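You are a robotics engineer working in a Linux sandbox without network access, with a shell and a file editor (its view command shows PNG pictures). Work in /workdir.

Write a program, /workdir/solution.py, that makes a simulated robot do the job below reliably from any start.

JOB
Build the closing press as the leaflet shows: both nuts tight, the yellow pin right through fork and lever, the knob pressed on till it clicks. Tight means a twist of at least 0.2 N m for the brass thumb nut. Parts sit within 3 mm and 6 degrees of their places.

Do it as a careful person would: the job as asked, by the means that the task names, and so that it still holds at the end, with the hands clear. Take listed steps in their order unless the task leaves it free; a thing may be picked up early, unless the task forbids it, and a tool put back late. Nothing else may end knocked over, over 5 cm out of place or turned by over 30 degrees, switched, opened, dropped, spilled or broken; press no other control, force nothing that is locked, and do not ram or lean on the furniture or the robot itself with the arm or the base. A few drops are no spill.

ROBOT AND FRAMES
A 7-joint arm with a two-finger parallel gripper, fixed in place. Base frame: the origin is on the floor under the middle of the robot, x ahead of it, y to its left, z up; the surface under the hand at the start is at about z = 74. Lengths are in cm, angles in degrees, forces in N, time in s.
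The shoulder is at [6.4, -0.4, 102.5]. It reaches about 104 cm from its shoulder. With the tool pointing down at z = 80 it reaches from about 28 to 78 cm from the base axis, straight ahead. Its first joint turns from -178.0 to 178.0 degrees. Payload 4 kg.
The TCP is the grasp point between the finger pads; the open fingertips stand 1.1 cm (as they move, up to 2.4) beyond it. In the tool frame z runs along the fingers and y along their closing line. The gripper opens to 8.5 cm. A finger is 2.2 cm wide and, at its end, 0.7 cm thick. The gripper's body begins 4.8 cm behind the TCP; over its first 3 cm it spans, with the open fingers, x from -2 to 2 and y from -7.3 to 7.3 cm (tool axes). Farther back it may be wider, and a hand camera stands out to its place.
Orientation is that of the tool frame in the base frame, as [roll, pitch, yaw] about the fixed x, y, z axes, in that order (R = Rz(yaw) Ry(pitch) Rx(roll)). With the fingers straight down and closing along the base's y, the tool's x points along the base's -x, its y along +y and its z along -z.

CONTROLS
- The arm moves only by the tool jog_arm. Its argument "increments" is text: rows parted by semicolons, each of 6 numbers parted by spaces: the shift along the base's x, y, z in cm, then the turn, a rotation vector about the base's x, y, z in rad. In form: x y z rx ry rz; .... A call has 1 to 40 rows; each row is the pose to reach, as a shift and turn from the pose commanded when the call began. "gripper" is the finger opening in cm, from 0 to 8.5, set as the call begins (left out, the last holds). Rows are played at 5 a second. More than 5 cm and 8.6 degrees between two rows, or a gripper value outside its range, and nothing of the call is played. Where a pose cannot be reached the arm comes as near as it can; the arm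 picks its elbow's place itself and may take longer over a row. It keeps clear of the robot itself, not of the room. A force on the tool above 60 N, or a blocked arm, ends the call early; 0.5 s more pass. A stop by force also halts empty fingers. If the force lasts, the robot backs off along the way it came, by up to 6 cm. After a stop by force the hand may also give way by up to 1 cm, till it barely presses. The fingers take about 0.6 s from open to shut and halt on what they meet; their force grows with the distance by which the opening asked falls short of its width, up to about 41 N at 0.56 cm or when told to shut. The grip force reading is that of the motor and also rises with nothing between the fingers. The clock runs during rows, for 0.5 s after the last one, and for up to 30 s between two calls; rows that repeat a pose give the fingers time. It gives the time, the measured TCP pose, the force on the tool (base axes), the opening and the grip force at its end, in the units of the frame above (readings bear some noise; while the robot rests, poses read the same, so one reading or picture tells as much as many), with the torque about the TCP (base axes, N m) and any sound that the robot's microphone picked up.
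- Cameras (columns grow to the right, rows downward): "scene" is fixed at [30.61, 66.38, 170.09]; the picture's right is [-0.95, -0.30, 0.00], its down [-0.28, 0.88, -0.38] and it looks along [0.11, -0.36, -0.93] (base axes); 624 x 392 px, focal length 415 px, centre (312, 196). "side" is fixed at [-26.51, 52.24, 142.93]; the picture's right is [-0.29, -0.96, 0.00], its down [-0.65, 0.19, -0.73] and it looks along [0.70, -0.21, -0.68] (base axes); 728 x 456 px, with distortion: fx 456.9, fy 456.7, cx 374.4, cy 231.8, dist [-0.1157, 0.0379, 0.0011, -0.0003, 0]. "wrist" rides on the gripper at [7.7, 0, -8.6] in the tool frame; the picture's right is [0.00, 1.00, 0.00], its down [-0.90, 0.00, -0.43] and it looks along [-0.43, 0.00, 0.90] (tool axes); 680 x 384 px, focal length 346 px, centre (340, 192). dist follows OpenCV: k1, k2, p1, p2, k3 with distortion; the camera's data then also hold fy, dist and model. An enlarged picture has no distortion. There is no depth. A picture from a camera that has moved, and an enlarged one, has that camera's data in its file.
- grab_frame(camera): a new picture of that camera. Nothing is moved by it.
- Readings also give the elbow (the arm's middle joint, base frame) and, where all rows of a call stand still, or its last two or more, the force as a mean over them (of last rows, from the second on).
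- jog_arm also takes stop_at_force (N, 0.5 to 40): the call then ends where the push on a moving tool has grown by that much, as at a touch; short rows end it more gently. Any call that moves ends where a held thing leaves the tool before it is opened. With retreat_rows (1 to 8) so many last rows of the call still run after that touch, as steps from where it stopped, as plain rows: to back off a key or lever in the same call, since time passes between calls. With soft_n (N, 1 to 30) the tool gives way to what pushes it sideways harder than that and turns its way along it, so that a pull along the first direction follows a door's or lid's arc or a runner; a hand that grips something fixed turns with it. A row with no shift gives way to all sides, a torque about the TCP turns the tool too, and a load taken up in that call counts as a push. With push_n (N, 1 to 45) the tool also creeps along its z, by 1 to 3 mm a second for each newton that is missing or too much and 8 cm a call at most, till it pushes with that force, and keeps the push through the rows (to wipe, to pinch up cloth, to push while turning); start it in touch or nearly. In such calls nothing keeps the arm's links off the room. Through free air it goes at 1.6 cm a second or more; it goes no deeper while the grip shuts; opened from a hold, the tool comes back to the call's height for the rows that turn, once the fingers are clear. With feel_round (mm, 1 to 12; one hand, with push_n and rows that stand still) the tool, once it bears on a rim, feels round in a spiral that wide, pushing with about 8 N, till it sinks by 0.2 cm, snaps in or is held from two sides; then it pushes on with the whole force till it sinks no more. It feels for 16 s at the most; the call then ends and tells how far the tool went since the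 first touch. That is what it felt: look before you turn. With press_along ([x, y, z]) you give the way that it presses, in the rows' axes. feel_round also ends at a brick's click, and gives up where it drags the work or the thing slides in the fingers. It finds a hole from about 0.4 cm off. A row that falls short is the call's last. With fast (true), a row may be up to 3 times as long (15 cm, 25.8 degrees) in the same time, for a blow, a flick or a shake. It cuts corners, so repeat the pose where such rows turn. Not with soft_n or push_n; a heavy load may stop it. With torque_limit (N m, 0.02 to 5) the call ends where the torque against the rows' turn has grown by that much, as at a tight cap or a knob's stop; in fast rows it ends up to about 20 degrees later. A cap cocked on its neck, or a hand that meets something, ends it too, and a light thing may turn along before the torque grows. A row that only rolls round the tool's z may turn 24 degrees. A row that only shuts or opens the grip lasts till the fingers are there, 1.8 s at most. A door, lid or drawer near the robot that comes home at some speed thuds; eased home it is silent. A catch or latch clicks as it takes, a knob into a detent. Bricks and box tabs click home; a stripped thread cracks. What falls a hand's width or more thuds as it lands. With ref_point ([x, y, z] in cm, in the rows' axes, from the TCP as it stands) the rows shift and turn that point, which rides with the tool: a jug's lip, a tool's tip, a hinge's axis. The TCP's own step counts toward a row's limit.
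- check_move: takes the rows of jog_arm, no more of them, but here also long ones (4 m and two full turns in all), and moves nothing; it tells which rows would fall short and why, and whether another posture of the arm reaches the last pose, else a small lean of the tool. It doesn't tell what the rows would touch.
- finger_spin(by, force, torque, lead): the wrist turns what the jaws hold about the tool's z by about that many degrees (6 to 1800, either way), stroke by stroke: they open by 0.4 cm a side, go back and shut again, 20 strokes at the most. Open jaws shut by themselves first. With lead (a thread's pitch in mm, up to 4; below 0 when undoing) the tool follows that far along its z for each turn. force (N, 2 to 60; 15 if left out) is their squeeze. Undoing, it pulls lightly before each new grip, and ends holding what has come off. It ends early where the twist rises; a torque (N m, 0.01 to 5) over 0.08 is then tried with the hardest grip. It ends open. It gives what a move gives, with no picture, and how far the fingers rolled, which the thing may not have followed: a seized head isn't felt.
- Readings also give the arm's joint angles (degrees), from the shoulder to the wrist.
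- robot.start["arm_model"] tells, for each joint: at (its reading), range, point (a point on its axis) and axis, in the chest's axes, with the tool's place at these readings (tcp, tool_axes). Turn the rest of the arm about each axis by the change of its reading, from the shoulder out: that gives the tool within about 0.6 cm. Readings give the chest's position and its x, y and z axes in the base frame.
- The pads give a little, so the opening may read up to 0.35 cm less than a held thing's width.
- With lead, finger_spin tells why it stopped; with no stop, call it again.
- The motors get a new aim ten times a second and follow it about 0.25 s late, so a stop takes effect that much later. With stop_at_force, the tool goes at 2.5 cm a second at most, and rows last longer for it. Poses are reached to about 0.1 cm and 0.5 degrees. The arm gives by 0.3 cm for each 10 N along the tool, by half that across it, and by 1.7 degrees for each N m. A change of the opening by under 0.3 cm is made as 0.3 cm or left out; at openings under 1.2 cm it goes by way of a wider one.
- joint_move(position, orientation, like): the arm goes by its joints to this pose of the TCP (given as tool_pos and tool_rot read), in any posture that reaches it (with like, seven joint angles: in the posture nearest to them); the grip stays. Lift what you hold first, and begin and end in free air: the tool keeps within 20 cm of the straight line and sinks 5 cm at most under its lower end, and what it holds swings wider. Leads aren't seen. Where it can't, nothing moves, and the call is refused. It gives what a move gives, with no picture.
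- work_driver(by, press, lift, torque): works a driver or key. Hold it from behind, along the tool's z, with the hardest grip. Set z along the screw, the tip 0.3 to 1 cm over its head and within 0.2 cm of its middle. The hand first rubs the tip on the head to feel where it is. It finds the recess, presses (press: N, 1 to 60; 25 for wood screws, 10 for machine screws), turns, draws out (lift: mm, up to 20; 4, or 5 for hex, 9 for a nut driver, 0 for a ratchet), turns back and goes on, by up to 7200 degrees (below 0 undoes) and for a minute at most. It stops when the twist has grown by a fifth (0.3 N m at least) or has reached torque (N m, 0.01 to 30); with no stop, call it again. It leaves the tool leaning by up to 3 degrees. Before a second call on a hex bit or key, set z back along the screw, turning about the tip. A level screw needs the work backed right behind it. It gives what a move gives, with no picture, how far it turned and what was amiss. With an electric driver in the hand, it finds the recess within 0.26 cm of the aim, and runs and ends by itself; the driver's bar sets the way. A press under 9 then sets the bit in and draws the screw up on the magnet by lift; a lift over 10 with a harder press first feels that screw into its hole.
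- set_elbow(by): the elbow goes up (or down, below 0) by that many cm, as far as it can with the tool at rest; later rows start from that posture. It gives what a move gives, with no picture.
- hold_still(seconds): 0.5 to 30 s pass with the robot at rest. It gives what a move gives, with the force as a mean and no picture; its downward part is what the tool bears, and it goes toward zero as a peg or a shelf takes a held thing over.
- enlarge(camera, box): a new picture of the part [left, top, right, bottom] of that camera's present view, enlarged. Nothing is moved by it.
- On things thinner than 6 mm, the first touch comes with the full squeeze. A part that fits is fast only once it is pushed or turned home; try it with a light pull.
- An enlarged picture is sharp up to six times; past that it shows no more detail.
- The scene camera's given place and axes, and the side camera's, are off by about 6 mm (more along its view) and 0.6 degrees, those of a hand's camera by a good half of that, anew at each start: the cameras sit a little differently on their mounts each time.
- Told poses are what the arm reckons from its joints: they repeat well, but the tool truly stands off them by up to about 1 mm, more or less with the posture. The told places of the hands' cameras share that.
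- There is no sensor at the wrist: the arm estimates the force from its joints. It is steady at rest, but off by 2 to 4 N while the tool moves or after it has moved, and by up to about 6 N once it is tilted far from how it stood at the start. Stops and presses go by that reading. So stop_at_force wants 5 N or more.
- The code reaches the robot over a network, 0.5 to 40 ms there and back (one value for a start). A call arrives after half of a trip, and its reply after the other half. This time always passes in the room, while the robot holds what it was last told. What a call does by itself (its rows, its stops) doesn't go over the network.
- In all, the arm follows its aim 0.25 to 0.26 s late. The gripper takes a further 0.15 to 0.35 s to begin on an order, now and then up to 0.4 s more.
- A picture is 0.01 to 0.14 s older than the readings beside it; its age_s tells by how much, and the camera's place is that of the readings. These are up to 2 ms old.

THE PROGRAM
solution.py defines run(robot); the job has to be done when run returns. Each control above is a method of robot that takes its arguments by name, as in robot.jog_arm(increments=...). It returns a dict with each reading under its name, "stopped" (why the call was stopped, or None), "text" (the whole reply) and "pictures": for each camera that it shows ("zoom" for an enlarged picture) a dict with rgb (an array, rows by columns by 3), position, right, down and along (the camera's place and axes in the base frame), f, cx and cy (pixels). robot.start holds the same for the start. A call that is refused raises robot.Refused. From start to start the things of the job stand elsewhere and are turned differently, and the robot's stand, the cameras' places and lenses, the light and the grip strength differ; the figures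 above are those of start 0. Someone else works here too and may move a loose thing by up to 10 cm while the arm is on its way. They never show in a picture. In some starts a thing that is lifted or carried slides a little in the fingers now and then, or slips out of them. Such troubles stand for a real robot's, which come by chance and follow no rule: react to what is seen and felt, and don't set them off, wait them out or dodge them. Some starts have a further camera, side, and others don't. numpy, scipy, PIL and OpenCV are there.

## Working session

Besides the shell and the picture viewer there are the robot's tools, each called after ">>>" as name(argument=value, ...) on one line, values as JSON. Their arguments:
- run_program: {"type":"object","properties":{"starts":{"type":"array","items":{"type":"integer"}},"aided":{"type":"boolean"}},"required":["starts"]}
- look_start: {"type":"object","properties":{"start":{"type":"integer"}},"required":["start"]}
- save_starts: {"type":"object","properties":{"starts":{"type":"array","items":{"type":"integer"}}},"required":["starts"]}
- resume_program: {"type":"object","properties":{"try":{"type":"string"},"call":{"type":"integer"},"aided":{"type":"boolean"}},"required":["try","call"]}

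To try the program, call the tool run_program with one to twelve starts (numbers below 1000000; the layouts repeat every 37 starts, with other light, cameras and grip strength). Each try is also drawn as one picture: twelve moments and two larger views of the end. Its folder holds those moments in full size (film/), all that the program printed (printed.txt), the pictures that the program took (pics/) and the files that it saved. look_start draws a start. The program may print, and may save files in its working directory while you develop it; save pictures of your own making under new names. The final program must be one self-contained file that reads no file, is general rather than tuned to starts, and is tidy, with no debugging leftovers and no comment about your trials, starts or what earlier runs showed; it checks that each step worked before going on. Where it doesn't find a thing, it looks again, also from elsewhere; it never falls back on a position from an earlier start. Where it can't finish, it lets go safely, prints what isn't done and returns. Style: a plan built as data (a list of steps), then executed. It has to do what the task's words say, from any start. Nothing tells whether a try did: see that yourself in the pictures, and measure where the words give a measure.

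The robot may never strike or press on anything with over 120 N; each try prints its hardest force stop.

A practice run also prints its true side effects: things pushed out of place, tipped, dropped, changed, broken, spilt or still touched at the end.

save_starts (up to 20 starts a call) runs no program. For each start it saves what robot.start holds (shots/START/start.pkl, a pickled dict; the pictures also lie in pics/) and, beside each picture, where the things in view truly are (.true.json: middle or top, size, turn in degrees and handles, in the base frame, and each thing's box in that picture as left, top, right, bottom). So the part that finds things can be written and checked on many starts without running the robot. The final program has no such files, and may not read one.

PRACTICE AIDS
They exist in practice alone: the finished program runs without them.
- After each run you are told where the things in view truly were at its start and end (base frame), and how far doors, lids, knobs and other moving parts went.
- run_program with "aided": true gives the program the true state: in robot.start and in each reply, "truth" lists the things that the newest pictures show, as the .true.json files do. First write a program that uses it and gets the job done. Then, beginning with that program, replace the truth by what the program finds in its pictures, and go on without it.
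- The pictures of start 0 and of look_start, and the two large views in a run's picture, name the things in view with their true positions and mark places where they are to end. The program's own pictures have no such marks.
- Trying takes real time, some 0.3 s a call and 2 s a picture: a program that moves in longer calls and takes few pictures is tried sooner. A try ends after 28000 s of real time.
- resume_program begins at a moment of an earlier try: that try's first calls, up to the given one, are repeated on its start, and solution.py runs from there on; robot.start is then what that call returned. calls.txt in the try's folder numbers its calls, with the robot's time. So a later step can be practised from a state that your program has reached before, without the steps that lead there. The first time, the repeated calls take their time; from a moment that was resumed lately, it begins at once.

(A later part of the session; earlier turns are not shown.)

```bash
cd /workdir && ls && wc -l src/* && cat build.sh && cat src/70_build*
```

```text
__pycache__
base3.npy
build.sh
c_data.py
c_one.py
c_pert.py
c_test.py
cal.pkl
cam.npy
cyc.sh
dd.py
dev.py
devlib.py
dl.sh
dr.sh
ex.py
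fin.py
frames.pkl
k_centres.pkl
k_data.py
k_det.py
k_geo.py
k_low.py
k_tune.py
k_vis.py
keep_solution_040.py.txt
kl.sh
knob_data.pkl
lastfit.py
layouts.pkl
lg.sh
m1.py
m2.py
m3.py
m4.py
m5.py
m6.py
m7.py
m8.py
mont.py
mount10.npy
mount3.npy
n_data.py
n_det.py
nut_data.pkl
pics
res.sh
runs
shots
show.py
solution.py
src
st.sh
start0
sub.py
t_base.py
t_cl.py
t_col.py
t_id.py
t_knob.py
t_lay.py
t_lost.py
t_ng.py
t_nut.py
t_ob.py
t_ob2.py
t_plan.py
t_rank.py
t_rank2.py
t_rod.py
t_sh.py
t_sp.py
t_sp2.py
t_spot.py
t_st.py
t_sv.py
tr.sh
v
x
  240 src/10_geom.py
  136 src/20_models.py
  287 src/30_vision.py
   75 src/35_spot.py
  218 src/40_hand.py
  326 src/50_bench.py
  159 src/60_grip.py
  462 src/70_build.py
 1903 total
#!/bin/bash
# usage: build.sh [extra dev files...]
cd /workdir
python3 - "$@" <<'P'
import glob,sys
files=sorted(glob.glob('src/*.py'))+sys.argv[1:]
open('solution.py','w').write('\n\n\n'.join(open(f).read().strip('\n') for f in files)+'\n')
P
python3 -m py_compile solution.py && wc -l solution.py
# ---------------------------------------------------------------- building

PITCH = 1.25  # mm, the posts' thread
SPIN_TWISTS = [0.3] * 6 + [0.26] * 4  # N m asked of a nut, spin by spin: less where the pads slip on it
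MOST_TWIST = 0.55
ATTEMPTS = 12
AWKWARD = 65  # the cost, at one end of a carry, above which a grip is better avoided
TOUCH, FIRM = 7, 12  # N: where a guarded move ends, in free air and in a fit


def variants(part, seat, round_step=15):
    """The poses in which the part fills its seat equally well."""
    return [seat @ pose(turn=turn * Z) for turn in np.arange(0, 360, 360 / part.fold if part.fold else round_step)]


def sits_at(found, seated, play):
    off = np.linalg.norm(middle_of(found) - middle_of(seated))
    return off < 0.25 + 0.1 * play and gap(found.pose, seated.pose)[1] < 5


def assembled(frame, steps):
    """The base and the parts of these steps, each in its place."""
    things = [Thing(BASE, frame)]
    for step in steps:
        host = next(thing for thing in things if thing.part is step.host)
        things.append(Thing(step.part, host.pose @ step.seat))
    return things


class Builder:
    """Carries out a plan.

    held: the part in the fingers, with its pose in the tool frame; touched: the parts that the fingers have been at.
    shunned: where the camera stood or the fingers were stopped in grips that came to nothing; the next keeps off these.
    hemmed_in: how often the fingers have found no room at the part since their last grip.
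    """

    def __init__(self, robot, plan):
        self.hand = Hand(robot)
        self.bench = Bench(self.hand)
        self.plan, self.shifted_for, self.touched = plan, set(), set()
        self.held, self.taken_from = None, None
        self.shunned, self.hemmed_in = [], 0

    @property
    def table(self):
        return self.bench.frame[2, 3]

    @property
    def steps_left(self):
        return self.plan[max(len(self.bench.built) - 1, 0):]

    def press_before(self, step):
        return assembled(self.bench.frame, itertools.takewhile(lambda other: other is not step, self.plan))

    def host(self, step):
        return next(thing for thing in self.press_before(step) if thing.part is step.host)

    def carried(self):
        return Thing(self.held.part, self.hand.tool @ self.held.pose)

    def in_the_way(self, but=None):
        """What may hide things from the hand's camera."""
        things = [thing for thing in self.bench.built if thing.part is not but]
        return [self.hand.fingers(), *(body_of(thing) for thing in things)]

    # ---- fetching

    def prepare(self):
        """Finds the base and the parts, and moves those away that the growing press would wall in."""
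        bench = self.bench
        bench.find_base()
        views = bench.survey([step.part for step in self.plan])
        for part, step in {step.part: step for step in self.plan}.items():
            for thing in [t for t in bench.loose if t.part is part and gap(t.pose, bench.frame)[0] < 17]:
                self.keep_in_reach(step, thing, bench.obstacles(views, thing))

    def keep_in_reach(self, step, thing, around):
        """Shifts a part till it can be gripped with the press built up to its step."""
        press = self.press_before(step)
        for _ in range(4):
            if lifting_cost(thing, np.vstack([around, skin_of(press), shade_of(press)]), self.table) < AWKWARD:
                return
            try:
                self.bench.hint = thing
                if self.shift(step, *self.find(step.part)):
                    return
            except Trouble:
                self.recover()
            thing, around = self.find(step.part)

    def find(self, part):
        thing, around = self.bench.find(part, [step.part for step in self.steps_left])
        if part is KNOB and part in self.touched:
            thing = self.bench.loose[0] = self.sight_bore(thing, around)
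        if self.hemmed_in > 1:
            around = self.bench.firm_only(around, thing)
        return thing, np.vstack([around, *self.shunned])

    def sight_bore(self, knob, around):
        """The knob, turned as it lies. Its bore hardly shows from above, so the hand goes round it, low down."""
        hand, middle, width, views = self.hand, middle_of(knob), 2 * KNOB_RADIUS, []
        for side in range(0, 360, 60):
            for lean, yaw in itertools.product((-25, -12, 0), (side, side - 15, side + 15)):
                tool = pinching(middle, pose(turn=yaw * Z)[:3, 1], width, lean) @ pose(-3.5 * Z)
                if effort(tool, width, around, self.table) < np.inf:
                    hand.travel(tool, gripper=width + PLAY)
                    views.append(hand.close_up(skin_of([knob]), 1))
                    break
        return Thing(KNOB, pose(middle, knob_turn(views, knob.pose)) @ pose(-KNOB.middle))

    def grip_for_seat(self, step, thing, around):
        if thing.part is KNOB and not is_usual(thing):
            return None
        host, press = self.host(step).pose, skin_of(self.press_before(step))

        def seat_effort(tool, width):
            sight = 0 if step.camera is None else 15 * (1 - tool[:3, 0] @ host[:3, :3] @ step.camera)
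            return effort(shifted(tool, step.drop * Z), width, press, self.table) + sight

        return best_grip(thing, around, variants(step.part, host @ step.seat), seat_effort, self.table)

    def fetch(self, step):
        """Ends with the part in the fingers, held so that it can go in. Gives its seat, in the host's frame."""
        for _ in range(5):
            thing, around = self.find(step.part)
            grip = self.grip_for_seat(step, thing, around)
            if grip and (grip.cost < 2 * AWKWARD or step.name in self.shifted_for):
                self.take(thing, grip)
                return inv(self.host(step).pose) @ grip.seat
            self.shift(step, thing, around)
        raise Trouble(f'the {step.part.name} cannot be gripped for its seat')

    def shift(self, step, thing, around):
        """Rolls an awkward part upright, carries it to a free place or drags it. Tells whether it was carried."""
        self.shifted_for.add(step.name)
        if path := best_roll(thing, around, self.table):
            self.roll(thing, path)
            return False
        if lifting_cost(thing, around, self.table) < np.inf:
            ways = [self.grip_for_clearing(step, thing, around, *free) for free in self.bench.clearings(thing.part)]
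            if grip := min(ways, key=lambda way: way[0])[1]:
                self.take(thing, grip)
                self.set_down(grip.seat)
                return True
        self.drag(thing, around)
        return False

    def grip_for_clearing(self, step, thing, around, place, there):
        """A grip that lays the part on a free place: as near to its usual rest as can be, and ready to be taken on.

        Gives how far it falls short of that, and the grip or None.
        """
        part, nearer = thing.part, []

        def seat_effort(tool, width):
            return effort(shifted(tool, 0.1 * Z), width, there, self.table) + abs(twist_and_lean(tool)[1][1])

        def grip_for(places, lying=thing, beside=around):
            seats = [seat for at in places for seat in variants(part, at, 180)]
            return best_grip(lying, beside, seats, seat_effort, self.table) if seats else None

        def is_ready(at):
            laid = Thing(part, at)
            return (self.grip_for_seat(step, laid, there) or best_roll(laid, there, self.table)
                    or grip_for(nearer, laid, there))

        for rank, rest in enumerate(sorted(part.rests + part.tips, key=lambda rest: off_usual(part, rest))):
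            places = [place @ pose(turn=yaw * Z) @ rest for yaw in range(0, 360, 30)]
            places = [at for at in places if clearance(apply(at, part.skin), there).min() > 0.7]
            if grip := grip_for(places):
                ready = grip if is_ready(grip.seat) else grip_for([at for at in places if is_ready(at)])
                return rank + 0.5 * (not ready), ready or grip
            nearer += places
        return np.inf, None

    def hover(self, thing, tool, width):
        """Goes over a tool pose at the thing and looks once more. Gives the pose, put right for what it sees."""
        hand, part = self.hand, thing.part
        rise = (min(skin_of([thing])[:, 2].max() - lowest(tool, width), 3) + 1.8) * Z
        hand.travel(shifted(tool, rise), gripper=width and width + PLAY)
        view, others = hand.close_up(skin_of([thing]), 1.2), self.in_the_way()
        turn = 0 if on_end(thing.pose) and not part.fold else 2
        fit = better(*(fit_body([view], body_of(thing), spread, others, pivot=pose(middle_of(thing)))
                       for spread in ((0.15, 0.15, 0, 0, 0, turn), (0.45, 0.45, 0.1, 0, 0, 2 * turn))), part)
        if fit.score + min(colour_share([view], Body(part.solids, fit.pose), others), 0.35) < 0.68:
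            raise Trouble(f'the {part.name} is no longer where it was')
        tool = fit.pose @ inv(thing.pose) @ tool
        hand.move(shifted(tool, rise))
        self.touched.add(part)
        return tool

    def drag(self, thing, around):
        """Slides a part over the table with the shut fingers pressed on its top."""
        hand, bench = self.hand, self.bench
        bench.loose = [other for other in bench.loose if other is not thing] + [thing]
        way, self.shunned = best_drag(thing, around, self.table), []
        if not way:
            self.hemmed_in += 1
            raise Trouble(f'the fingers have no room at the {thing.part.name}')
        tool, shift = self.hover(thing, way[0], 0), way[1]
        hand.move(shifted(tool, -0.5 * Z), step=0.2, stop_at_force=TOUCH)
        hand.move(shifted(hand.aim, -0.35 * Z), step=0.2)
        hand.move(shifted(hand.aim, shift), step=0.25, stop_at_force=FIRM)
        bench.hint = bench.loose[-1] = Thing(thing.part, shifted(thing.pose, (hand.tool - tool)[:3, 3] * (X + Y)))
        self.let_go()

    def pinch(self, thing, tool, width):
        """Shuts the fingers on the thing. Gives the tool pose, put right for where the thing was last seen."""
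        self.shunned.append(apply(tool @ WRIST_CAMERA, -Z))
        hand, tool = self.hand, self.hover(thing, tool, width)
        if not hand.move(tool, step=0.5, stop_at_force=TOUCH):
            self.shunned += [apply(tool, [0, side * (width + PLAY) / 2, fingertip(width) - 0.5]) for side in SIDES]
            raise Trouble(f'the fingers met something on the way to the {thing.part.name}')
        hand.grip(0)
        if not -0.45 < hand.opening - width < 0.2:
            hand.grip(width + PLAY)
            raise Trouble(f'the fingers missed the {thing.part.name}')
        self.bench.loose = [other for other in self.bench.loose if other is not thing]
        self.shunned, self.hemmed_in = [], 0
        return tool

    def roll(self, thing, path):
        hand, width = self.hand, thing.part.handle[2]
        error = self.pinch(thing, path[0], width) @ inv(path[0])
        self.bench.hint = Thing(thing.part, error @ path[-1] @ inv(path[0]) @ thing.pose)
        hand.jog([error @ p for a, b in zip(path, path[1:]) for p in (blend(a, b, 0.5), b)])
        hand.grip(width + PLAY)
        self.let_go(-hand.aim[:3, 2])

    def take(self, thing, grip):
        hand, tool = self.hand, self.pinch(thing, grip.tool, grip.width)
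        self.held, self.taken_from = Thing(thing.part, grip.in_hand), tool @ grip.in_hand
        hand.holding, hand.sounds = hand.opening, ''
        hand.move(shifted(hand.aim, 1.5 * Z), step=0.8)
        self.check_hold((0.15, 0.04, 0.04, 1.5, 0.8, 1))

    def check_hold(self, expected=(0.02, 0.02, 0.02, 0.3, 0.3, 0.3)):
        """Measures how the part sits in the fingers."""
        hand, part = self.hand, self.held.part
        body = body_of(self.carried())
        view = hand.close_up(body.skin())
        pivot = hand.tool @ pose((fingertip(hand.holding) - PAD_POINT) * Z)
        fits = (fit_body([view], body, spread, self.in_the_way(), pivot=pivot)
                for spread in (expected, (0.4, 0.04, 0.4, 5, 10, 3)))
        self.held = Thing(part, inv(hand.tool) @ better(*fits, part).pose)

    def set_down(self, at):
        hand, part = self.hand, self.held.part
        hand.travel(shifted(at @ inv(self.held.pose), 2.5 * Z))
        self.check_hold()
        tool = at @ inv(self.held.pose)
        hand.move(shifted(tool, 1.2 * Z))
        hand.move(shifted(tool, -0.05 * Z), step=0.2, stop_at_force=TOUCH)
        self.bench.hint = Thing(part, at)
        self.bench.loose.append(self.bench.hint)
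        self.let_go(-tool[:3, 2])

    def let_go(self, way=Z):
        """Opens the fingers if they hold something, and draws them away."""
        hand = self.hand
        width, self.held, hand.holding = hand.holding, None, None
        if width:
            hand.grip(min(width + PLAY, WIDE_OPEN))
        hand.move(shifted(hand.aim, 2.5 * way), step=1)

    def recover(self):
        """Gets the hand empty and free after a mishap."""
        if self.held and not self.hand.has_lost_hold():
            with contextlib.suppress(Trouble):
                return self.set_down(self.taken_from)
        if self.held:
            part, at = self.held.part, middle_of(self.carried())
            self.bench.hint = Thing(part, pose([*at[:2], self.table]) @ part.rests[0])
        self.let_go()

    # ---- fitting

    def host_in(self, view, step, slack, others):
        """The host's pose as that view shows it, past these other bodies."""
        host, spread = self.host(step), (slack, slack, slack, step.play / 2, 0, 0.4 + step.play)
        fit = fit_body([view], body_of(host), spread, others, pivot=host.pose)
        return fit.pose if fit.score > 0.5 else host.pose

    def sight_host(self, step, thing):
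        """The host's pose as the hand's camera sees it from here, past the thing that is being fitted."""
        view = self.hand.close_up(body_of(self.host(step)).skin())
        return self.host_in(view, step, 0.1, [*self.in_the_way(but=step.host), body_of(thing)])

    def line_up(self, step, seat):
        """Brings the part just short of where it enters. Gives the tool pose that has it home, and the way out."""
        hand, host = self.hand, self.host(step).pose
        out = (host @ seat)[:3, 2]
        hand.reach(shifted(host @ seat @ inv(self.held.pose), (step.entry + 1.2) * out))
        self.check_hold()
        home = self.sight_host(step, self.carried()) @ seat @ inv(self.held.pose)
        hand.move(shifted(home, (step.entry + 0.8) * out))
        hand.move(shifted(home, (step.entry + 0.3) * out), step=0.25, stop_at_force=TOUCH)
        return home, out

    def advance(self, home, out, until, force=TOUCH, step=0.12):
        """Goes along the axis, at the most till `until` is left. Gives what is left to go."""
        hand = self.hand
        hand.move(shifted(hand.aim, (until - (hand.aim - home)[:3, 3] @ out) * out), step=step, stop_at_force=force)
        return (hand.tool - home)[:3, 3] @ out

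    def work_in(self, home, out, until):
        """Goes in till `until` is left, feeling its way where the part catches. Gives what is left to go."""
        left = self.advance(home, out, until - 0.15)
        for _ in range(3):
            if left < until + 0.15:
                break
            self.hand.bear(-out, 8, 5, feel_round=3)
            left = self.advance(home, out, until - 0.15, FIRM)
        return left

    def insert(self, step, seat):
        """Slides the held part in and lets go of it. Where it sticks, it is drawn back and lined up anew."""
        for _ in range(3):
            home, out = self.line_up(step, seat)
            if self.work_in(home, out, step.drop) < step.drop + 0.4:
                return self.let_go()
            if self.advance(home, out, step.entry + 1.2, 2 * FIRM, 0.3) < step.entry:
                self.let_go()
                break
        raise Trouble(f'the {step.part.name} sticks')

    def come_to(self, step, seat, height, width, clear):
        """Brings the empty hand upright to `clear` short of a point on the seated part's axis, that far from its foot.

        Gives the tool pose that has the point between pads of that width, and the way out.
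        """
        hand, host = self.hand, self.host(step).pose
        out = (host @ seat)[:3, 2]
        tools = [pinching(apply(host @ seat, height * Z), side * host[:3, 1], width) for side in SIDES]
        tool = min(tools, key=lambda tool: abs(twist_and_lean(tool)[0] - 20))
        hand.reach(shifted(tool, clear * out), gripper=width and width + PLAY)
        home = self.sight_host(step, Thing(step.part, host @ seat)) @ inv(host) @ tool
        hand.move(shifted(home, clear * out))
        return home, out

    def screw_tight(self, step, seat, short):
        """Spins the nut down. It is tight when the twist asked for has come twice, with hard strokes in between."""
        hand, reached = self.hand, 0
        home, out = self.come_to(step, seat, 1.25, 2.65, 3.5)
        left = self.advance(home, out, max(short - 0.1, 0), step=0.5)
        for twist in SPIN_TWISTS:
            reply = hand.call('finger_spin', by=800, lead=PITCH, torque=twist)
            left = max(left - reply['fingers rolled'] / 3600 * PITCH, 0)
            hand.unwind(shifted(home, left * out))
            if reply['stopped'] and 'twist' not in reply['stopped']:
                raise Trouble(f"the nut would not turn ({reply['stopped']})")
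            reached += bool(reply['stopped'])
            if reached == 2:
                return self.let_go()
            if reached:
                self.wring()
        raise Trouble('the nut does not come tight')

    def wring(self):
        """Turns the nut between the open fingers by a few slow strokes, hard gripped."""
        hand, start, opening = self.hand, self.hand.aim, self.hand.opening
        for _ in range(3):
            hand.grip(0)
            hand.jog([start @ pose(turn=angle * Z) for angle in range(3, 28, 3)], torque_limit=MOST_TWIST)
            hand.grip(opening)
            hand.move(start)

    def push_home(self, step, seat, short):
        home, out = self.come_to(step, seat, 4.9, 0, short + 1.5)
        left = self.advance(home, out, -1, 15, 0.2)
        self.advance(home, out, left + 0.6, 2 * FIRM, 0.3)

    def press_on(self, step, seat, short):
        home, out = self.come_to(step, seat, 3.3, 0, short + 2.3)
        for force in (22, 30, 38):
            self.advance(home, out, -3, force, 0.15)
            self.advance(home, out, 1.2, 40, 0.3)
            if 'snap' in self.hand.sounds or 'click' in self.hand.sounds:
                return
        raise Trouble('the knob has not clicked')

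    def inspect(self, step, seat):
        """Looks at the seat from two sides. Gives the part as it sits there or short of there, or None."""
        bench, host = self.bench, self.host(step)
        seated = Thing(step.part, host.pose @ seat)
        side = np.sign(self.hand.reply['joint angles'][6]) or 1
        views = [bench.look(middle_of(seated), side * 70, 26, 30 * s * X - 28 * Y, gripper=WIDE_OPEN) for s in SIDES]
        others = [body_of(thing) for thing in (seated, *bench.built) if thing.part is not step.host]
        for view in views:
            view.pose = host.pose @ inv(self.host_in(view, step, 0.2, others)) @ view.pose
        best, others = Fit(None, 0.5, 0), [body_of(thing) for thing in bench.built]
        for short in np.arange(0, step.entry + 0.5, 0.8):
            at = seated.pose @ pose(short * Z)
            fit = fit_body(views, Body(step.part.solids, at), (0.15, 0.15, 0.4, 3, 3, 3 * bool(step.part.fold)),
                           others, pivot=at @ pose(step.part.middle))
            if fit.score > best.score + 0.05 and colour_share(views, Body(step.part.solids, fit.pose), others) > 0.25:
                best = fit
            if best.score > 0.75:
                break
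        return Thing(step.part, best.pose) if best.count else None

    def do(self, step):
        """Carries a step through, going back as far as a mishap makes it needful."""
        seat, secured = None, False
        for _ in range(ATTEMPTS):
            try:
                if seat is None:
                    seat = self.fetch(step)
                    self.insert(step, seat)
                seated, found = Thing(step.part, self.host(step).pose @ seat), self.inspect(step, seat)
                if found and step.secure and not secured:
                    step.secure(self, step, seat, (found.pose - seated.pose)[:3, 3] @ seated.pose[:3, 2])
                    secured, found = True, self.inspect(step, seat)
                if found and sits_at(found, seated, step.play):
                    self.bench.hint = None
                    return self.bench.built.append(seated)
                secured = False
                if not (found and step.secure):
                    seat, self.bench.hint = None, found or self.bench.hint or seated
            except (Trouble, self.hand.robot.Refused):
                self.recover()
        raise GiveUp(f'the {step.part.name} does not go into its place')


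# seat: the part's pose in the frame of its host; entry: how far it travels from where it enters to its seat;
# drop: how far short of its seat it is let go; secure: what the empty hand does to it then;
# camera: the side, in the host's frame, from which the seat shows best; play: degrees that the host can turn.
Step = namedtuple('Step', 'name part host seat entry drop secure camera play', defaults=(0, None, None, 0))

PLAN = [
    Step('die into the pocket', DIE, BASE, pose((0, 0, 0.8)), 0.8),
    Step('left spring', SPRING, BASE, pose((-POST_X, 0, PLATE)), 11.1, drop=1.6),
    Step('right spring', SPRING, BASE, pose((POST_X, 0, PLATE)), 11.1, drop=1.6),
    Step('ram bar onto the posts', RAM, BASE, pose((0, 0, 6.1)), 6.6),
    Step('punch into the ram bar', PUNCH, RAM, pose((0, 0, -1.4)), 2.8, drop=0.3),
    Step('left spacer', SPACER, BASE, pose((-POST_X, 0, 7.5)), 5.2),
    Step('right spacer', SPACER, BASE, pose((POST_X, 0, 7.5)), 5.2),
    Step('bridge onto the posts', BRIDGE, BASE, pose((0, 0, 9.6)), 3.1),
    Step('left thumb nut', NUT, BASE, pose((-POST_X, 0, 11)), 1.7, drop=0.85, secure=Builder.screw_tight),
    Step('right thumb nut', NUT, BASE, pose((POST_X, 0, 11)), 1.7, drop=0.85, secure=Builder.screw_tight),
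    Step('push rod into the bridge', ROD, BRIDGE, pose((0, 0, -1.1)), 2.5),
    Step('lever into the fork', LEVER, BRIDGE, pose((0, 4, 2.8)), 2.2, camera=Y),
    Step('pin through fork and lever', PIN, BRIDGE, pose((-1.2, 4, 3.8), 90 * Y), 2.6,
         secure=Builder.push_home, camera=X),
    Step('knob onto the lever', KNOB, LEVER, pose((0, -10.85, 1.4)), 1.3,
         drop=0.5, secure=Builder.press_on, camera=Y, play=2),
]


def run(robot):
    builder = Builder(robot, PLAN)
    try:
        builder.prepare()
        for step in PLAN:
            builder.do(step)
    except (GiveUp, Trouble, robot.Refused) as reason:
        print(f'Stopped: {reason}. Not done:', ', '.join(step.name for step in builder.steps_left))
        with contextlib.suppress(Trouble, robot.Refused):
            builder.recover()
    with contextlib.suppress(Trouble, robot.Refused):
        builder.hand.unfold()
```

```bash
cd /workdir && cat src/30_vision.py && cat src/60_grip.py
```

```text
# ---------------------------------------------------------------- pictures

# Hues as log(red / green) and log(blue / green), against the grey of the press's base.
HUES = {'mat': (-0.23, -0.15), 'grey': (0.01, 0.02), 'red': (0.9, -0.1), 'brass': (0.24, -0.9),
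        'blue': (-0.3, 0.42), 'wood': (0.3, -0.3)}
BLACK_BELOW = -0.68


class View:
    """A picture with its camera. `mount` corrects the told place of the camera; `grey` is its white balance."""

    def __init__(self, picture, mount=None, grey=None):
        self.rgb, self.grey = np.ascontiguousarray(picture['rgb']), grey
        self.f, self.centre = picture['f'], np.array([picture['cx'], picture['cy']]) - 0.5
        self.size = np.array(self.rgb.shape[1::-1])
        self.told = pose(picture['position'])
        axes = np.column_stack([picture['right'], picture['down'], picture['along']])
        self.told[:3, :3] = Rotation.from_matrix(axes).as_matrix()
        self.pose = self.told if mount is None else self.told @ mount
        self._slopes, self._masks = None, {}

    @property
    def eye(self):
        return self.pose[:3, 3]

    def project(self, points, camera=None):
        p = apply(inv(self.pose if camera is None else camera), points)
        return self.f * p[..., :2] / np.maximum(p[..., 2:], 0.1) + self.centre

    def shows(self, pixels, margin=3):
        return ((pixels > margin) & (pixels < self.size - 1 - margin)).all(-1)

    def scale(self, point):
        """Pixels to the cm at that point."""
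        return self.f / max((point - self.eye) @ self.pose[:3, 2], 1)

    def tones(self, pixels=None):
        """The two hue values and the log of the brightness, at these pixels or everywhere."""
        rgb = cv2.blur(self.rgb, (3, 3)) if pixels is None else sample(self.rgb, pixels[None])[0]
        logs = np.log(rgb + np.float32(3))
        return np.stack([logs[..., 0] - logs[..., 1], logs[..., 2] - logs[..., 1], logs[..., 1]], -1)

    def has_colour(self, colour, pixels=None):
        a, b, light = np.moveaxis(self.tones(pixels) - self.grey, -1, 0)
        nearest = np.argmin([(a - u) ** 2 + (b - v) ** 2 for u, v in HUES.values()], axis=0)
        if colour in ('steel', 'black'):
            return (nearest == list(HUES).index('grey')) & ((light < BLACK_BELOW) == (colour == 'black'))
        return nearest == list(HUES).index(colour)

    def mask(self, colour):
        if colour not in self._masks:
            self._masks[colour] = self.has_colour(colour).astype(np.uint8)
        return self._masks[colour]

    def soft(self):
        return cv2.GaussianBlur(np.sqrt(self.rgb.astype(np.float32) + 6), (0, 0), 0.9)

    def edge_profiles(self, pixels, normals, reach):
        """Edge strength (in units of the picture's grain) along each normal, at every half pixel."""
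        if self._slopes is None:
            slopes = [cv2.Sobel(self.soft(), cv2.CV_32F, *d) for d in ((1, 0), (0, 1))]
            grain = max(np.median(np.linalg.norm(slopes[0][::3, ::3], axis=2)), 0.08)
            self._slopes = [s / grain for s in slopes]
        offsets = np.arange(-2 * reach, 2 * reach + 1) / 2
        tangents = normals[:, ::-1] * [1, -1]
        line = pixels[:, None] + offsets[:, None] * normals[:, None]
        gx, gy = (np.mean([sample(s, line + k * tangents[:, None]) for k in (-1.2, 0, 1.2)], axis=0)
                  for s in self._slopes)
        across, along = (np.linalg.norm(gx * d[:, :1, None] + gy * d[:, 1:, None], axis=2)
                         for d in (normals, tangents))
        return np.maximum(across - 0.6 * along, 0)


def sample(image, pixels):
    return cv2.remap(image, pixels.astype(np.float32), None, cv2.INTER_LINEAR, borderMode=cv2.BORDER_REPLICATE)


class Edges:
    """The outline of a body as a view should show it, and the edges found in the picture near to it."""

    def __init__(self, view, body, others=(), reach=4, count=400):
        self.view, self.reach = view, int(np.ceil(reach))
        scale = view.scale(body.pose[:3, 3])
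        step = max(3 / scale, sum(s.half.sum() for s in body.solids if s.drawn) * 3 / count)
        points, tangents = body.outline(view.eye, step)
        world = apply(body.pose, points)
        pixels = view.project(world)
        ahead = view.project(apply(body.pose, points + 0.01 * tangents)) - pixels
        keep = view.shows(pixels) & (np.linalg.norm(ahead, axis=1) > 0.002 * scale)
        for other in others:
            keep &= ~other.hides(view.eye, world, 0.03)
        self.points, self.pixels = points[keep], pixels[keep]
        self.normals = unit(ahead[keep])[:, ::-1] * [1, -1]
        self.peaks = np.zeros((len(self.points), 4 * self.reach + 1))
        self.offsets = self.peaks + np.arange(-2 * self.reach, 2 * self.reach + 1) / 2
        if len(self.points):
            g = view.edge_profiles(self.pixels, self.normals, self.reach)
            left, mid, right = g[:, :-2], g[:, 1:-1], g[:, 2:]
            top = (mid > left) & (mid >= right) & (mid > 2.0)
            self.peaks[:, 1:-1] = top * mid / (mid + 6)
            self.offsets[:, 1:-1] += top * 0.25 * (left - right) / np.minimum(left - 2 * mid + right, -1e-6)

    def travel(self, body_pose, camera=None):
        """How far (pixels) each point lies along its normal with the body at that pose."""
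        return ((self.view.project(apply(body_pose, self.points), camera) - self.pixels) * self.normals).sum(1)

    def support(self, travel, width):
        """Mean edge strength met by the outline, for each row of `travel`."""
        span = np.arange(-int(4 * width), int(4 * width) + 1)
        padded = np.pad(self.peaks, ((0, 0), (len(span), len(span))))
        spread = np.max([np.roll(padded, k, 1) * np.exp(-0.5 * (k / 2 / width) ** 2) for k in span], axis=0)
        index = np.clip(np.rint(2 * (travel + self.reach)).astype(int) + len(span), 0, spread.shape[1] - 1)
        return spread[np.arange(len(self.points)), index].sum(-1)

    def match(self, travel, width):
        """Offset and weight of the likeliest edge for each point."""
        likely = self.peaks / (1 + ((self.offsets - travel[:, None]) / width) ** 2) ** 2
        best = likely.argmax(1)
        rows = np.arange(len(best))
        return self.offsets[rows, best], likely[rows, best]

    def met(self, travel, width):
        """How surely each point meets an edge, from 0 to 1."""
        return np.minimum(self.match(travel, width)[1] / 0.35, 1)


def jacobian(function, x, steps):
    base = function(x)
    return base, np.column_stack([(function(x + d) - base) / h for d, h in zip(np.diag(steps), steps)])


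def refine(edges, travel, x, spread, widths=(2.5, 1.5, 1.0, 0.8, 0.7, 0.7), trust=1.0):
    """Least squares on the matched edges; travel(x) lists each outline's travel, `spread` is the prior on x."""
    for width in widths:
        now, slope = jacobian(lambda v: np.concatenate(travel(v)), x, spread * 1e-3)
        found = [e.match(t, width) for e, t in zip(edges, travel(x))]
        goal, weight = (np.concatenate(column) for column in zip(*found))
        weight = weight * trust
        normal = slope.T @ (weight[:, None] * slope) + np.diag(1 / spread ** 2)
        x = x + np.linalg.solve(normal, slope.T @ (weight * (goal - now)) - x / spread ** 2)
    return x


Fit = namedtuple('Fit', 'pose score count')


def fit_body(views, body, spread, others=(), rounds=2, pivot=None):
    """Moves a body until its outline lies on the edges in the views.

    `spread` is how far it may be off: shifts (cm) and turns (degrees) along and about the axes of `pivot`.
    The score is the share of the outline that meets an edge.
    """
    spread = np.array(spread, float)
    spread[3:] *= any(len(solid.curved) < 3 for solid in body.solids)
    free = spread > 0
    pivot = pose(body.pose[:3, 3]) if pivot is None else pivot
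    start = inv(pivot) @ body.pose
    random = np.random.default_rng(0)

    def placed(x):
        full = np.zeros(6)
        full[free] = x
        return pivot @ pose(full[:3], full[3:]) @ start

    size = max(np.linalg.norm(np.abs(apply(start, s.mid)) + s.half) for s in body.solids)
    slack = np.hypot(spread[:3].max(), np.radians(spread[3:].max()) * size)
    error = max(s.error for s in body.solids) * max((view.scale(pivot[:3, 3]) for view in views), default=1)
    x, spread = np.zeros(free.sum()), spread[free]
    for attempt in range(rounds):
        wide = attempt == 0
        edges = [Edges(v, Body(body.solids, placed(x)), others,
                       np.clip(1.6 * slack * v.scale(pivot[:3, 3]), 4, 70) if wide else max(5, 2 * error))
                 for v in views]
        edges = [e for e in edges if len(e.points)]
        if sum(len(e.points) for e in edges) < 12:
            return Fit(body.pose, 0.0, 0)
        if wide:
            slopes = [jacobian(lambda v: e.travel(placed(v)), x, spread * 1e-3)[1] for e in edges]
            elite, noise = np.zeros((1, len(x))), np.diag(spread * 0.7)
            for width in np.geomspace(max(1.5, edges[0].reach / 10), 1.0, 5):
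                tries = elite[random.integers(len(elite), size=1500)] + random.normal(size=(1500, len(x))) @ noise
                tries = np.vstack([elite, np.clip(tries, -1.5 * spread, 1.5 * spread)])
                merit = sum(e.support(tries @ s.T, width) for e, s in zip(edges, slopes))
                elite = tries[np.argsort(-merit)[:24]]
                noise = 0.45 * np.linalg.cholesky(np.atleast_2d(np.cov(elite.T)) + np.diag((0.02 * spread) ** 2)).T
            x = elite[0]
        trust = min(30 / np.mean([len(e.points) for e in edges]), 1) / max(error, 1) ** 2
        x = refine(edges, lambda v: [e.travel(placed(v)) for e in edges], x, spread, trust=trust)
    met = np.concatenate([e.met(e.travel(placed(x)), max(1.6, 0.7 * error)) for e in edges])
    return Fit(placed(x), float(met.mean()), len(met))


def top_side(body):
    """The points that the body shows from above, by their colour."""
    skin, back = body.skin(), inv(body.pose)
    low, high = skin.min(0), skin.max(0)
    spots = low + np.random.default_rng(0).random((500, 3)) * (high - low) * (X + Y)
    eye = apply(back, (low + high) / 2 + 500 * Z)
    rays = apply(back, spots) - eye
    depths = np.array([s.entry(eye, rays, 0.02 if s.hole else -0.04) for s in body.solids])
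    for index, solid in enumerate(body.solids):
        on = (depths.argmin(0) == index) & np.isfinite(depths[index])
        if solid.colour and on.any():
            yield solid.colour, apply(body.pose, eye + rays[on] * depths[index, on, None])


def colour_share(views, body, others=()):
    """How much of the body's top side has its colour in the views."""
    hits = []
    for (colour, points), view in itertools.product(top_side(body), views):
        seen = view.shows(view.project(points))
        for other in others:
            seen &= ~other.hides(view.eye, points, 0.03)
        if seen.any():
            hits.append(view.has_colour(colour, view.project(points[seen])))
    return float(np.concatenate(hits).mean()) if hits else 0.0


def is_smooth_on_top(views, at):
    """Whether a nut at that pose shows its flat top. Round its collar the brightness swings from flute to flute."""
    ring = [apply(at @ pose(turn=angle * Z), (0.95, 0, 1.5)) for angle in range(0, 360, 9)]
    light = np.array([view.tones(view.project(ring))[:, 2] for view in views])
    return np.median(np.abs(light - np.median(light, axis=1, keepdims=True))) < 0.12


def bore_evidence(view, middle, ways):
    """How well a close view of the knob bears out each of these ways for its bore to point.

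    The bore is darker than the flat round it. The flat's rim is a sharp edge, while the ball's gleams are soft.
    """
    eye, scale = view.eye - middle, view.scale(middle)
    light = cv2.GaussianBlur(view.tones()[..., 2], (0, 0), 0.02 * scale)
    angles = np.radians(range(0, 360, 18))[:, None, None]
    across = unit(np.cross(ways, eye))
    ring = np.cos(angles) * across + np.sin(angles) * np.cross(ways, across)
    flat, bore = (sample(light, view.project(middle + KNOB_FLAT * ways + radius * ring)) for radius in (0.64, 0.27))
    facing = np.clip(2 * (ways * unit(eye - KNOB_FLAT * ways)).sum(1) - 0.2, 0, 1)
    rim = KNOB_FLAT * ways + np.sqrt(KNOB_RADIUS ** 2 - KNOB_FLAT ** 2) * ring
    pixels = view.project(middle + rim)
    ahead = (np.roll(pixels, 1, 0) - np.roll(pixels, -1, 0)) / 2
    normals = 0.03 * scale * unit(ahead)[..., ::-1] * [1, -1]
    before, on, after = np.abs(np.diff([sample(light, pixels + k * normals) for k in (-3, -1, 1, 3)], axis=0))
    lengths = np.linalg.norm(ahead, axis=2) / scale * (rim @ unit(eye) > 0.6)
    return (0.4 * (lengths * np.clip((on - 2 * np.minimum(before, after)) / 0.1 - 1, -0.5, 1)).sum(0)
            + facing * np.clip((flat - bore) / 0.3 - 1, -0.5, 1).mean(0))


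def knob_turn(views, at):
    """The turn from upright that these close views show of a knob at about that pose."""
    heights, bearings = np.linspace(1, -0.75, 8000), np.arange(8000) * np.pi * (3 - np.sqrt(5))
    ways = np.c_[np.c_[np.cos(bearings), np.sin(bearings)] * np.sqrt(1 - heights ** 2)[:, None], heights]
    evidence = np.zeros(len(ways))
    for view in views:
        fit = fit_body([view], Body(KNOB.solids, at), (0.25, 0.25, 0.25, 0, 0, 0))
        evidence += bore_evidence(view, apply(fit.pose, KNOB.middle), ways)
    bore = ways[evidence.argmax()] if evidence.max() > 0.3 else -Z
    return unit(np.cross(bore + 1e-6 * X, Z)) * angle_between(-Z, bore)


def calibrate(base_views, finger_view, opening, base_pose):
    """Fits the wrist camera's mount and the base's pose to views of the base and of the robot's own fingers.

    Gives the two, and the share of the outline that then meets an edge, view by view.
    """
    views, mount = [*base_views, finger_view], np.eye(4)
    shapes = [BASE.solids] * len(base_views) + [pads(opening)]

    def places(x):
        return [base_pose @ pose(x[6:9], x[9] * Z)] * len(base_views) + [np.eye(4)]

    def travel(x):
        return [e.travel(at, e.view.told @ mount @ pose(x[:3], x[3:6])) for e, at in zip(edges, places(x))]

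    for spreads in ((0.4, 0.8, 1.6), (0.3, 0.6), (0.15,), (0.1,)):
        edges, x, prior = [], np.zeros(10), np.array([0.5] * 6 + [1, 1, 1, 2])
        for view, solids, at in zip(views, shapes, places(x)):
            view.pose = view.told @ mount
            fits = (fit_body([view], Body(solids, at), (s, s, s, 0, 0, min(4 * s, 1.2))) for s in spreads)
            edges.append(Edges(view, Body(solids, max(fits, key=lambda fit: fit.score).pose), count=600))
        for _ in range(2):
            now, slope = jacobian(lambda v: np.concatenate(travel(v)), x, prior * 1e-3)
            x = x - np.linalg.solve(slope.T @ slope + np.diag(1 / prior ** 2), slope.T @ now + x / prior ** 2)
        x = refine(edges, travel, x, prior, (3, 2, 2, 1.5))
        scores = [e.met(t, 1.6).mean() for e, t in zip(edges, travel(x))]
        mount, base_pose = mount @ pose(x[:3], x[3:6]), places(x)[0]
    return mount, base_pose, scores

# ---------------------------------------------------------------- choosing a grip

PLAY = 1.0  # how much wider than a part the fingers open
MARGINS = np.array([0.12, 0.12, 0.15, 0.3, 0.4, 0.4, 0.4, 0.4, 0.4, 0.5])  # the least room round each of hand_blocks
LEANS, MOST_LEAN = range(-50, 51, 5), 56

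# tool: the pose that takes the part; in_hand: the part in the tool frame; seat: the part where it is let go.
Grip = namedtuple('Grip', 'cost tool width in_hand seat')


def lowest(tool, width):
    """The height of the hand's lowest point."""
    ends = hand_blocks(width, width + PLAY)
    ends[:, 1, 0] = -ends[:, 1, 1]
    return tool[2, 3] + (ends * tool[2, :3, None]).min(2).sum(1).min()


def effort(tool, width, obstacles, table):
    """How awkward a tool pose is, with the fingers round a part of that width; inf where it cannot be."""
    if angle_between(tool[:3, 2], -Z) > MOST_LEAN or lowest(tool, width) < table + 0.1 or not reachable(tool):
        return np.inf
    twist, lean = twist_and_lean(tool)
    if abs(twist) > 160:
        return np.inf
    blocks = hand_blocks(width, width + PLAY)
    local = apply(inv(tool), obstacles)
    local[:, 1] = np.abs(local[:, 1])
    outside = np.maximum(blocks[:, None, :, 0] - local, local - blocks[:, None, :, 1]).clip(0)
    room = (np.sqrt(np.einsum('ijk,ijk->ij', outside, outside).min(1, initial=99)) / MARGINS).min()
    if room < 1:
        return np.inf
    stretch = np.linalg.norm(wrist_of(tool))
    return (np.linalg.norm(lean) + 40 / min(room, 5) + 0.02 * abs(twist) + 0.6 * max(abs(twist) - 120, 0)
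            + 2 * max(stretch - FARTHEST + 3, NEAREST + 2 - stretch, 0))


def closings(part, at, axis):
    """The level lines along which the fingers can shut on the part's axis."""
    if part.fold or axis is Z:
        return [s * at[:3, :3] @ axis for s in SIDES if abs(at[2, :3] @ axis) < 0.2]
    if on_end(at):
        return [pose(turn=yaw * Z)[:3, 1] for yaw in range(0, 360, 15)]
    return [s * np.cross(Z, at[:3, 2]) for s in SIDES]


def pinching(point, closing, width, lean=0):
    """The tool pose that has this point between its pads."""
    y = unit(closing * (X + Y))
    tool = np.eye(4)
    tool[:3] = np.column_stack([np.cross(y, -Z), y, -Z, point])
    return tool @ pose(turn=lean * Y) @ pose((PAD_POINT - fingertip(width)) * Z)


def squeezed(part, in_hand, axis):
    """The part in the tool frame once the pads have set it straight."""
    if not part.fold and axis is not Z:
        in_hand = in_hand @ pose(turn=np.degrees(np.arctan2(-in_hand[1, 0], in_hand[1, 1])) * Z)
    across = in_hand[:3, :3] @ axis
    return turned(in_hand, np.degrees(np.cross(across, np.sign(across[1]) * Y)), apply(in_hand, part.middle))


def holds(thing):
    """All ways to take the thing, the plainest first: (what speaks against it, its pose, the hold, closing, lean)."""
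    part, at = thing
    either_end = [at, at @ pose(part.flip * Z, 180 * Y)] if part.flip else [at]
    return sorted(((15 * min(rank, 1) + abs(lean), end, hold, closing, lean)
                   for end in either_end if not part.flip or end[2, 2] > -0.5
                   for rank, hold in enumerate(part.holds)
                   for closing in closings(part, end, hold[1]) for lean in LEANS), key=lambda way: way[0])


def taking(thing, hold, closing, lean, table):
    """The tool pose for that hold, raised a little where the hand would meet what the thing lies on."""
    point, _, width = hold
    tool = pinching(apply(thing.pose, point), closing, width, lean)
    floor = max(table, skin_of([thing])[:, 2].min() - 0.1)
    return shifted(tool, np.clip(floor + 0.16 - lowest(tool, width), 0, 1.3) * Z)


def beside_pads(thing, tool, width):
    """The points of the thing that do not lie between the pads, and the room under them."""
    skin = skin_of([thing])
    beside = skin[np.abs(apply(inv(tool), skin)[:, 1]) > width / 2 + 0.2]
    return np.vstack([beside - depth * Z for depth in (0, 2, 4)])


def best_grip(thing, around, seats, seat_effort, table):
    """The grip that is least awkward at both ends, or None. seat_effort(tool, width) rates the far end."""
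    best, far_end = None, {}
    near = around[np.linalg.norm(around - middle_of(thing), axis=1) < 22]
    for against, at, hold, closing, lean in holds(thing):
        if best and against + 16 > best.cost:
            break
        tool, (_, axis, width) = taking(Thing(thing.part, at), hold, closing, lean, table), hold
        in_hand = squeezed(thing.part, inv(tool) @ at, axis)
        key = tuple(np.round(in_hand, 2).flat)
        if key not in far_end:
            far_end[key] = min((seat_effort(seat @ inv(in_hand), width), k) for k, seat in enumerate(seats))
        cost, index = far_end[key]
        if cost < (best.cost if best else np.inf):
            cost += against - abs(lean) + effort(tool, width, np.vstack([near, beside_pads(thing, tool, width)]), table)
        if cost < (best.cost if best else np.inf):
            best = Grip(cost, tool, width, in_hand, seats[index])
    return best


def best_roll(thing, around, table):
    """The tool poses that roll a thing upright by its handle while it stays on the table, or None."""
    part, at = thing
    if not part.handle or is_usual(thing) or skin_of([thing])[:, 2].max() > table + 2:
        return None
    turn, (_, axis, width) = unit(np.cross(at[:3, 2], Z)) * off_usual(part, at), part.handle
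    stages = [turned(at, share * turn, middle_of(thing)) for share in np.linspace(0, 1, 13)]
    stages = [shifted(p, (table + 0.1 - apply(p, part.skin)[:, 2].min()) * Z) for p in stages]
    best, least = None, np.inf
    for closing, lean in itertools.product(closings(part, at, axis), LEANS):
        tool = taking(thing, part.handle, closing, lean, table)
        path = [tool, *(p @ inv(at) @ tool for p in stages[1:])]
        cost = max(effort(p, width, around, table) for p in path[::6])
        if cost < least:
            best, least = path, cost
    return best


def lifting_cost(thing, around, table):
    """The cost of the least awkward grip, wherever the thing is to go."""
    grip = best_grip(thing, around, [thing.pose], lambda tool, width: 0, table)
    return grip.cost if grip else np.inf


def best_drag(thing, around, table):
    """The tool pose with the shut fingers on the thing's top, and the shift that brings it into the open; or None."""
    part, skin = thing.part, skin_of([thing])
    middle = apply(thing.pose, part.solids[0].mid if is_large(part) else part.middle)
    top = np.r_[middle[:2], skin[np.linalg.norm((skin - middle)[:, :2], axis=1) < 1, 2].max()]
    beside, everything = KDTree(around[around[:, 2] < top[2] + 0.3, :2]), KDTree(around[:, :2])

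    def crowding(shift):
        return (0.6 - beside.query((skin + shift)[:, :2])[0]).clip(0).sum()

    def merit(shift):
        reach = np.linalg.norm((middle + shift - SHOULDER_AT)[:2])
        room = everything.query((skin + shift)[:, :2])[0].clip(0, 4)
        return room.min() + room.mean() - 0.2 * np.linalg.norm(shift) - 0.2 * max(abs(reach - 50) - 10, 0)

    shifts, limit = [], 1.1 * crowding(0) + 0.1
    for yaw in range(0, 360, 15):
        line = np.arange(0.5, 6.1, 0.5)[:, None] * pose(turn=yaw * Z)[:3, 0]
        shifts += list(itertools.takewhile(lambda shift: crowding(shift) <= limit, line))[3::2]
    shifts = sorted(shifts, key=merit, reverse=True)[:30]
    for aside in (0 * X, *(0.7 * side * axis for axis in (X, Y) for side in SIDES)):
        tools = [pinching(top + aside, pose(turn=yaw * Z)[:3, 1], 0, lean)
                 for yaw in range(0, 360, 30) for lean in LEANS[2:-2]]
        tools = [shifted(tool, (top[2] - lowest(tool, 0)) * Z) for tool in tools]
        tools = sorted(tools, key=lambda tool: effort(tool, 0, around, table))[:30]
        for shift, tool in itertools.product(shifts, tools):
            if all(effort(shifted(tool, share * shift), 0, around, table) < np.inf for share in (0, 1, 0.3, 0.65)):
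                return tool, shift
    return None
```

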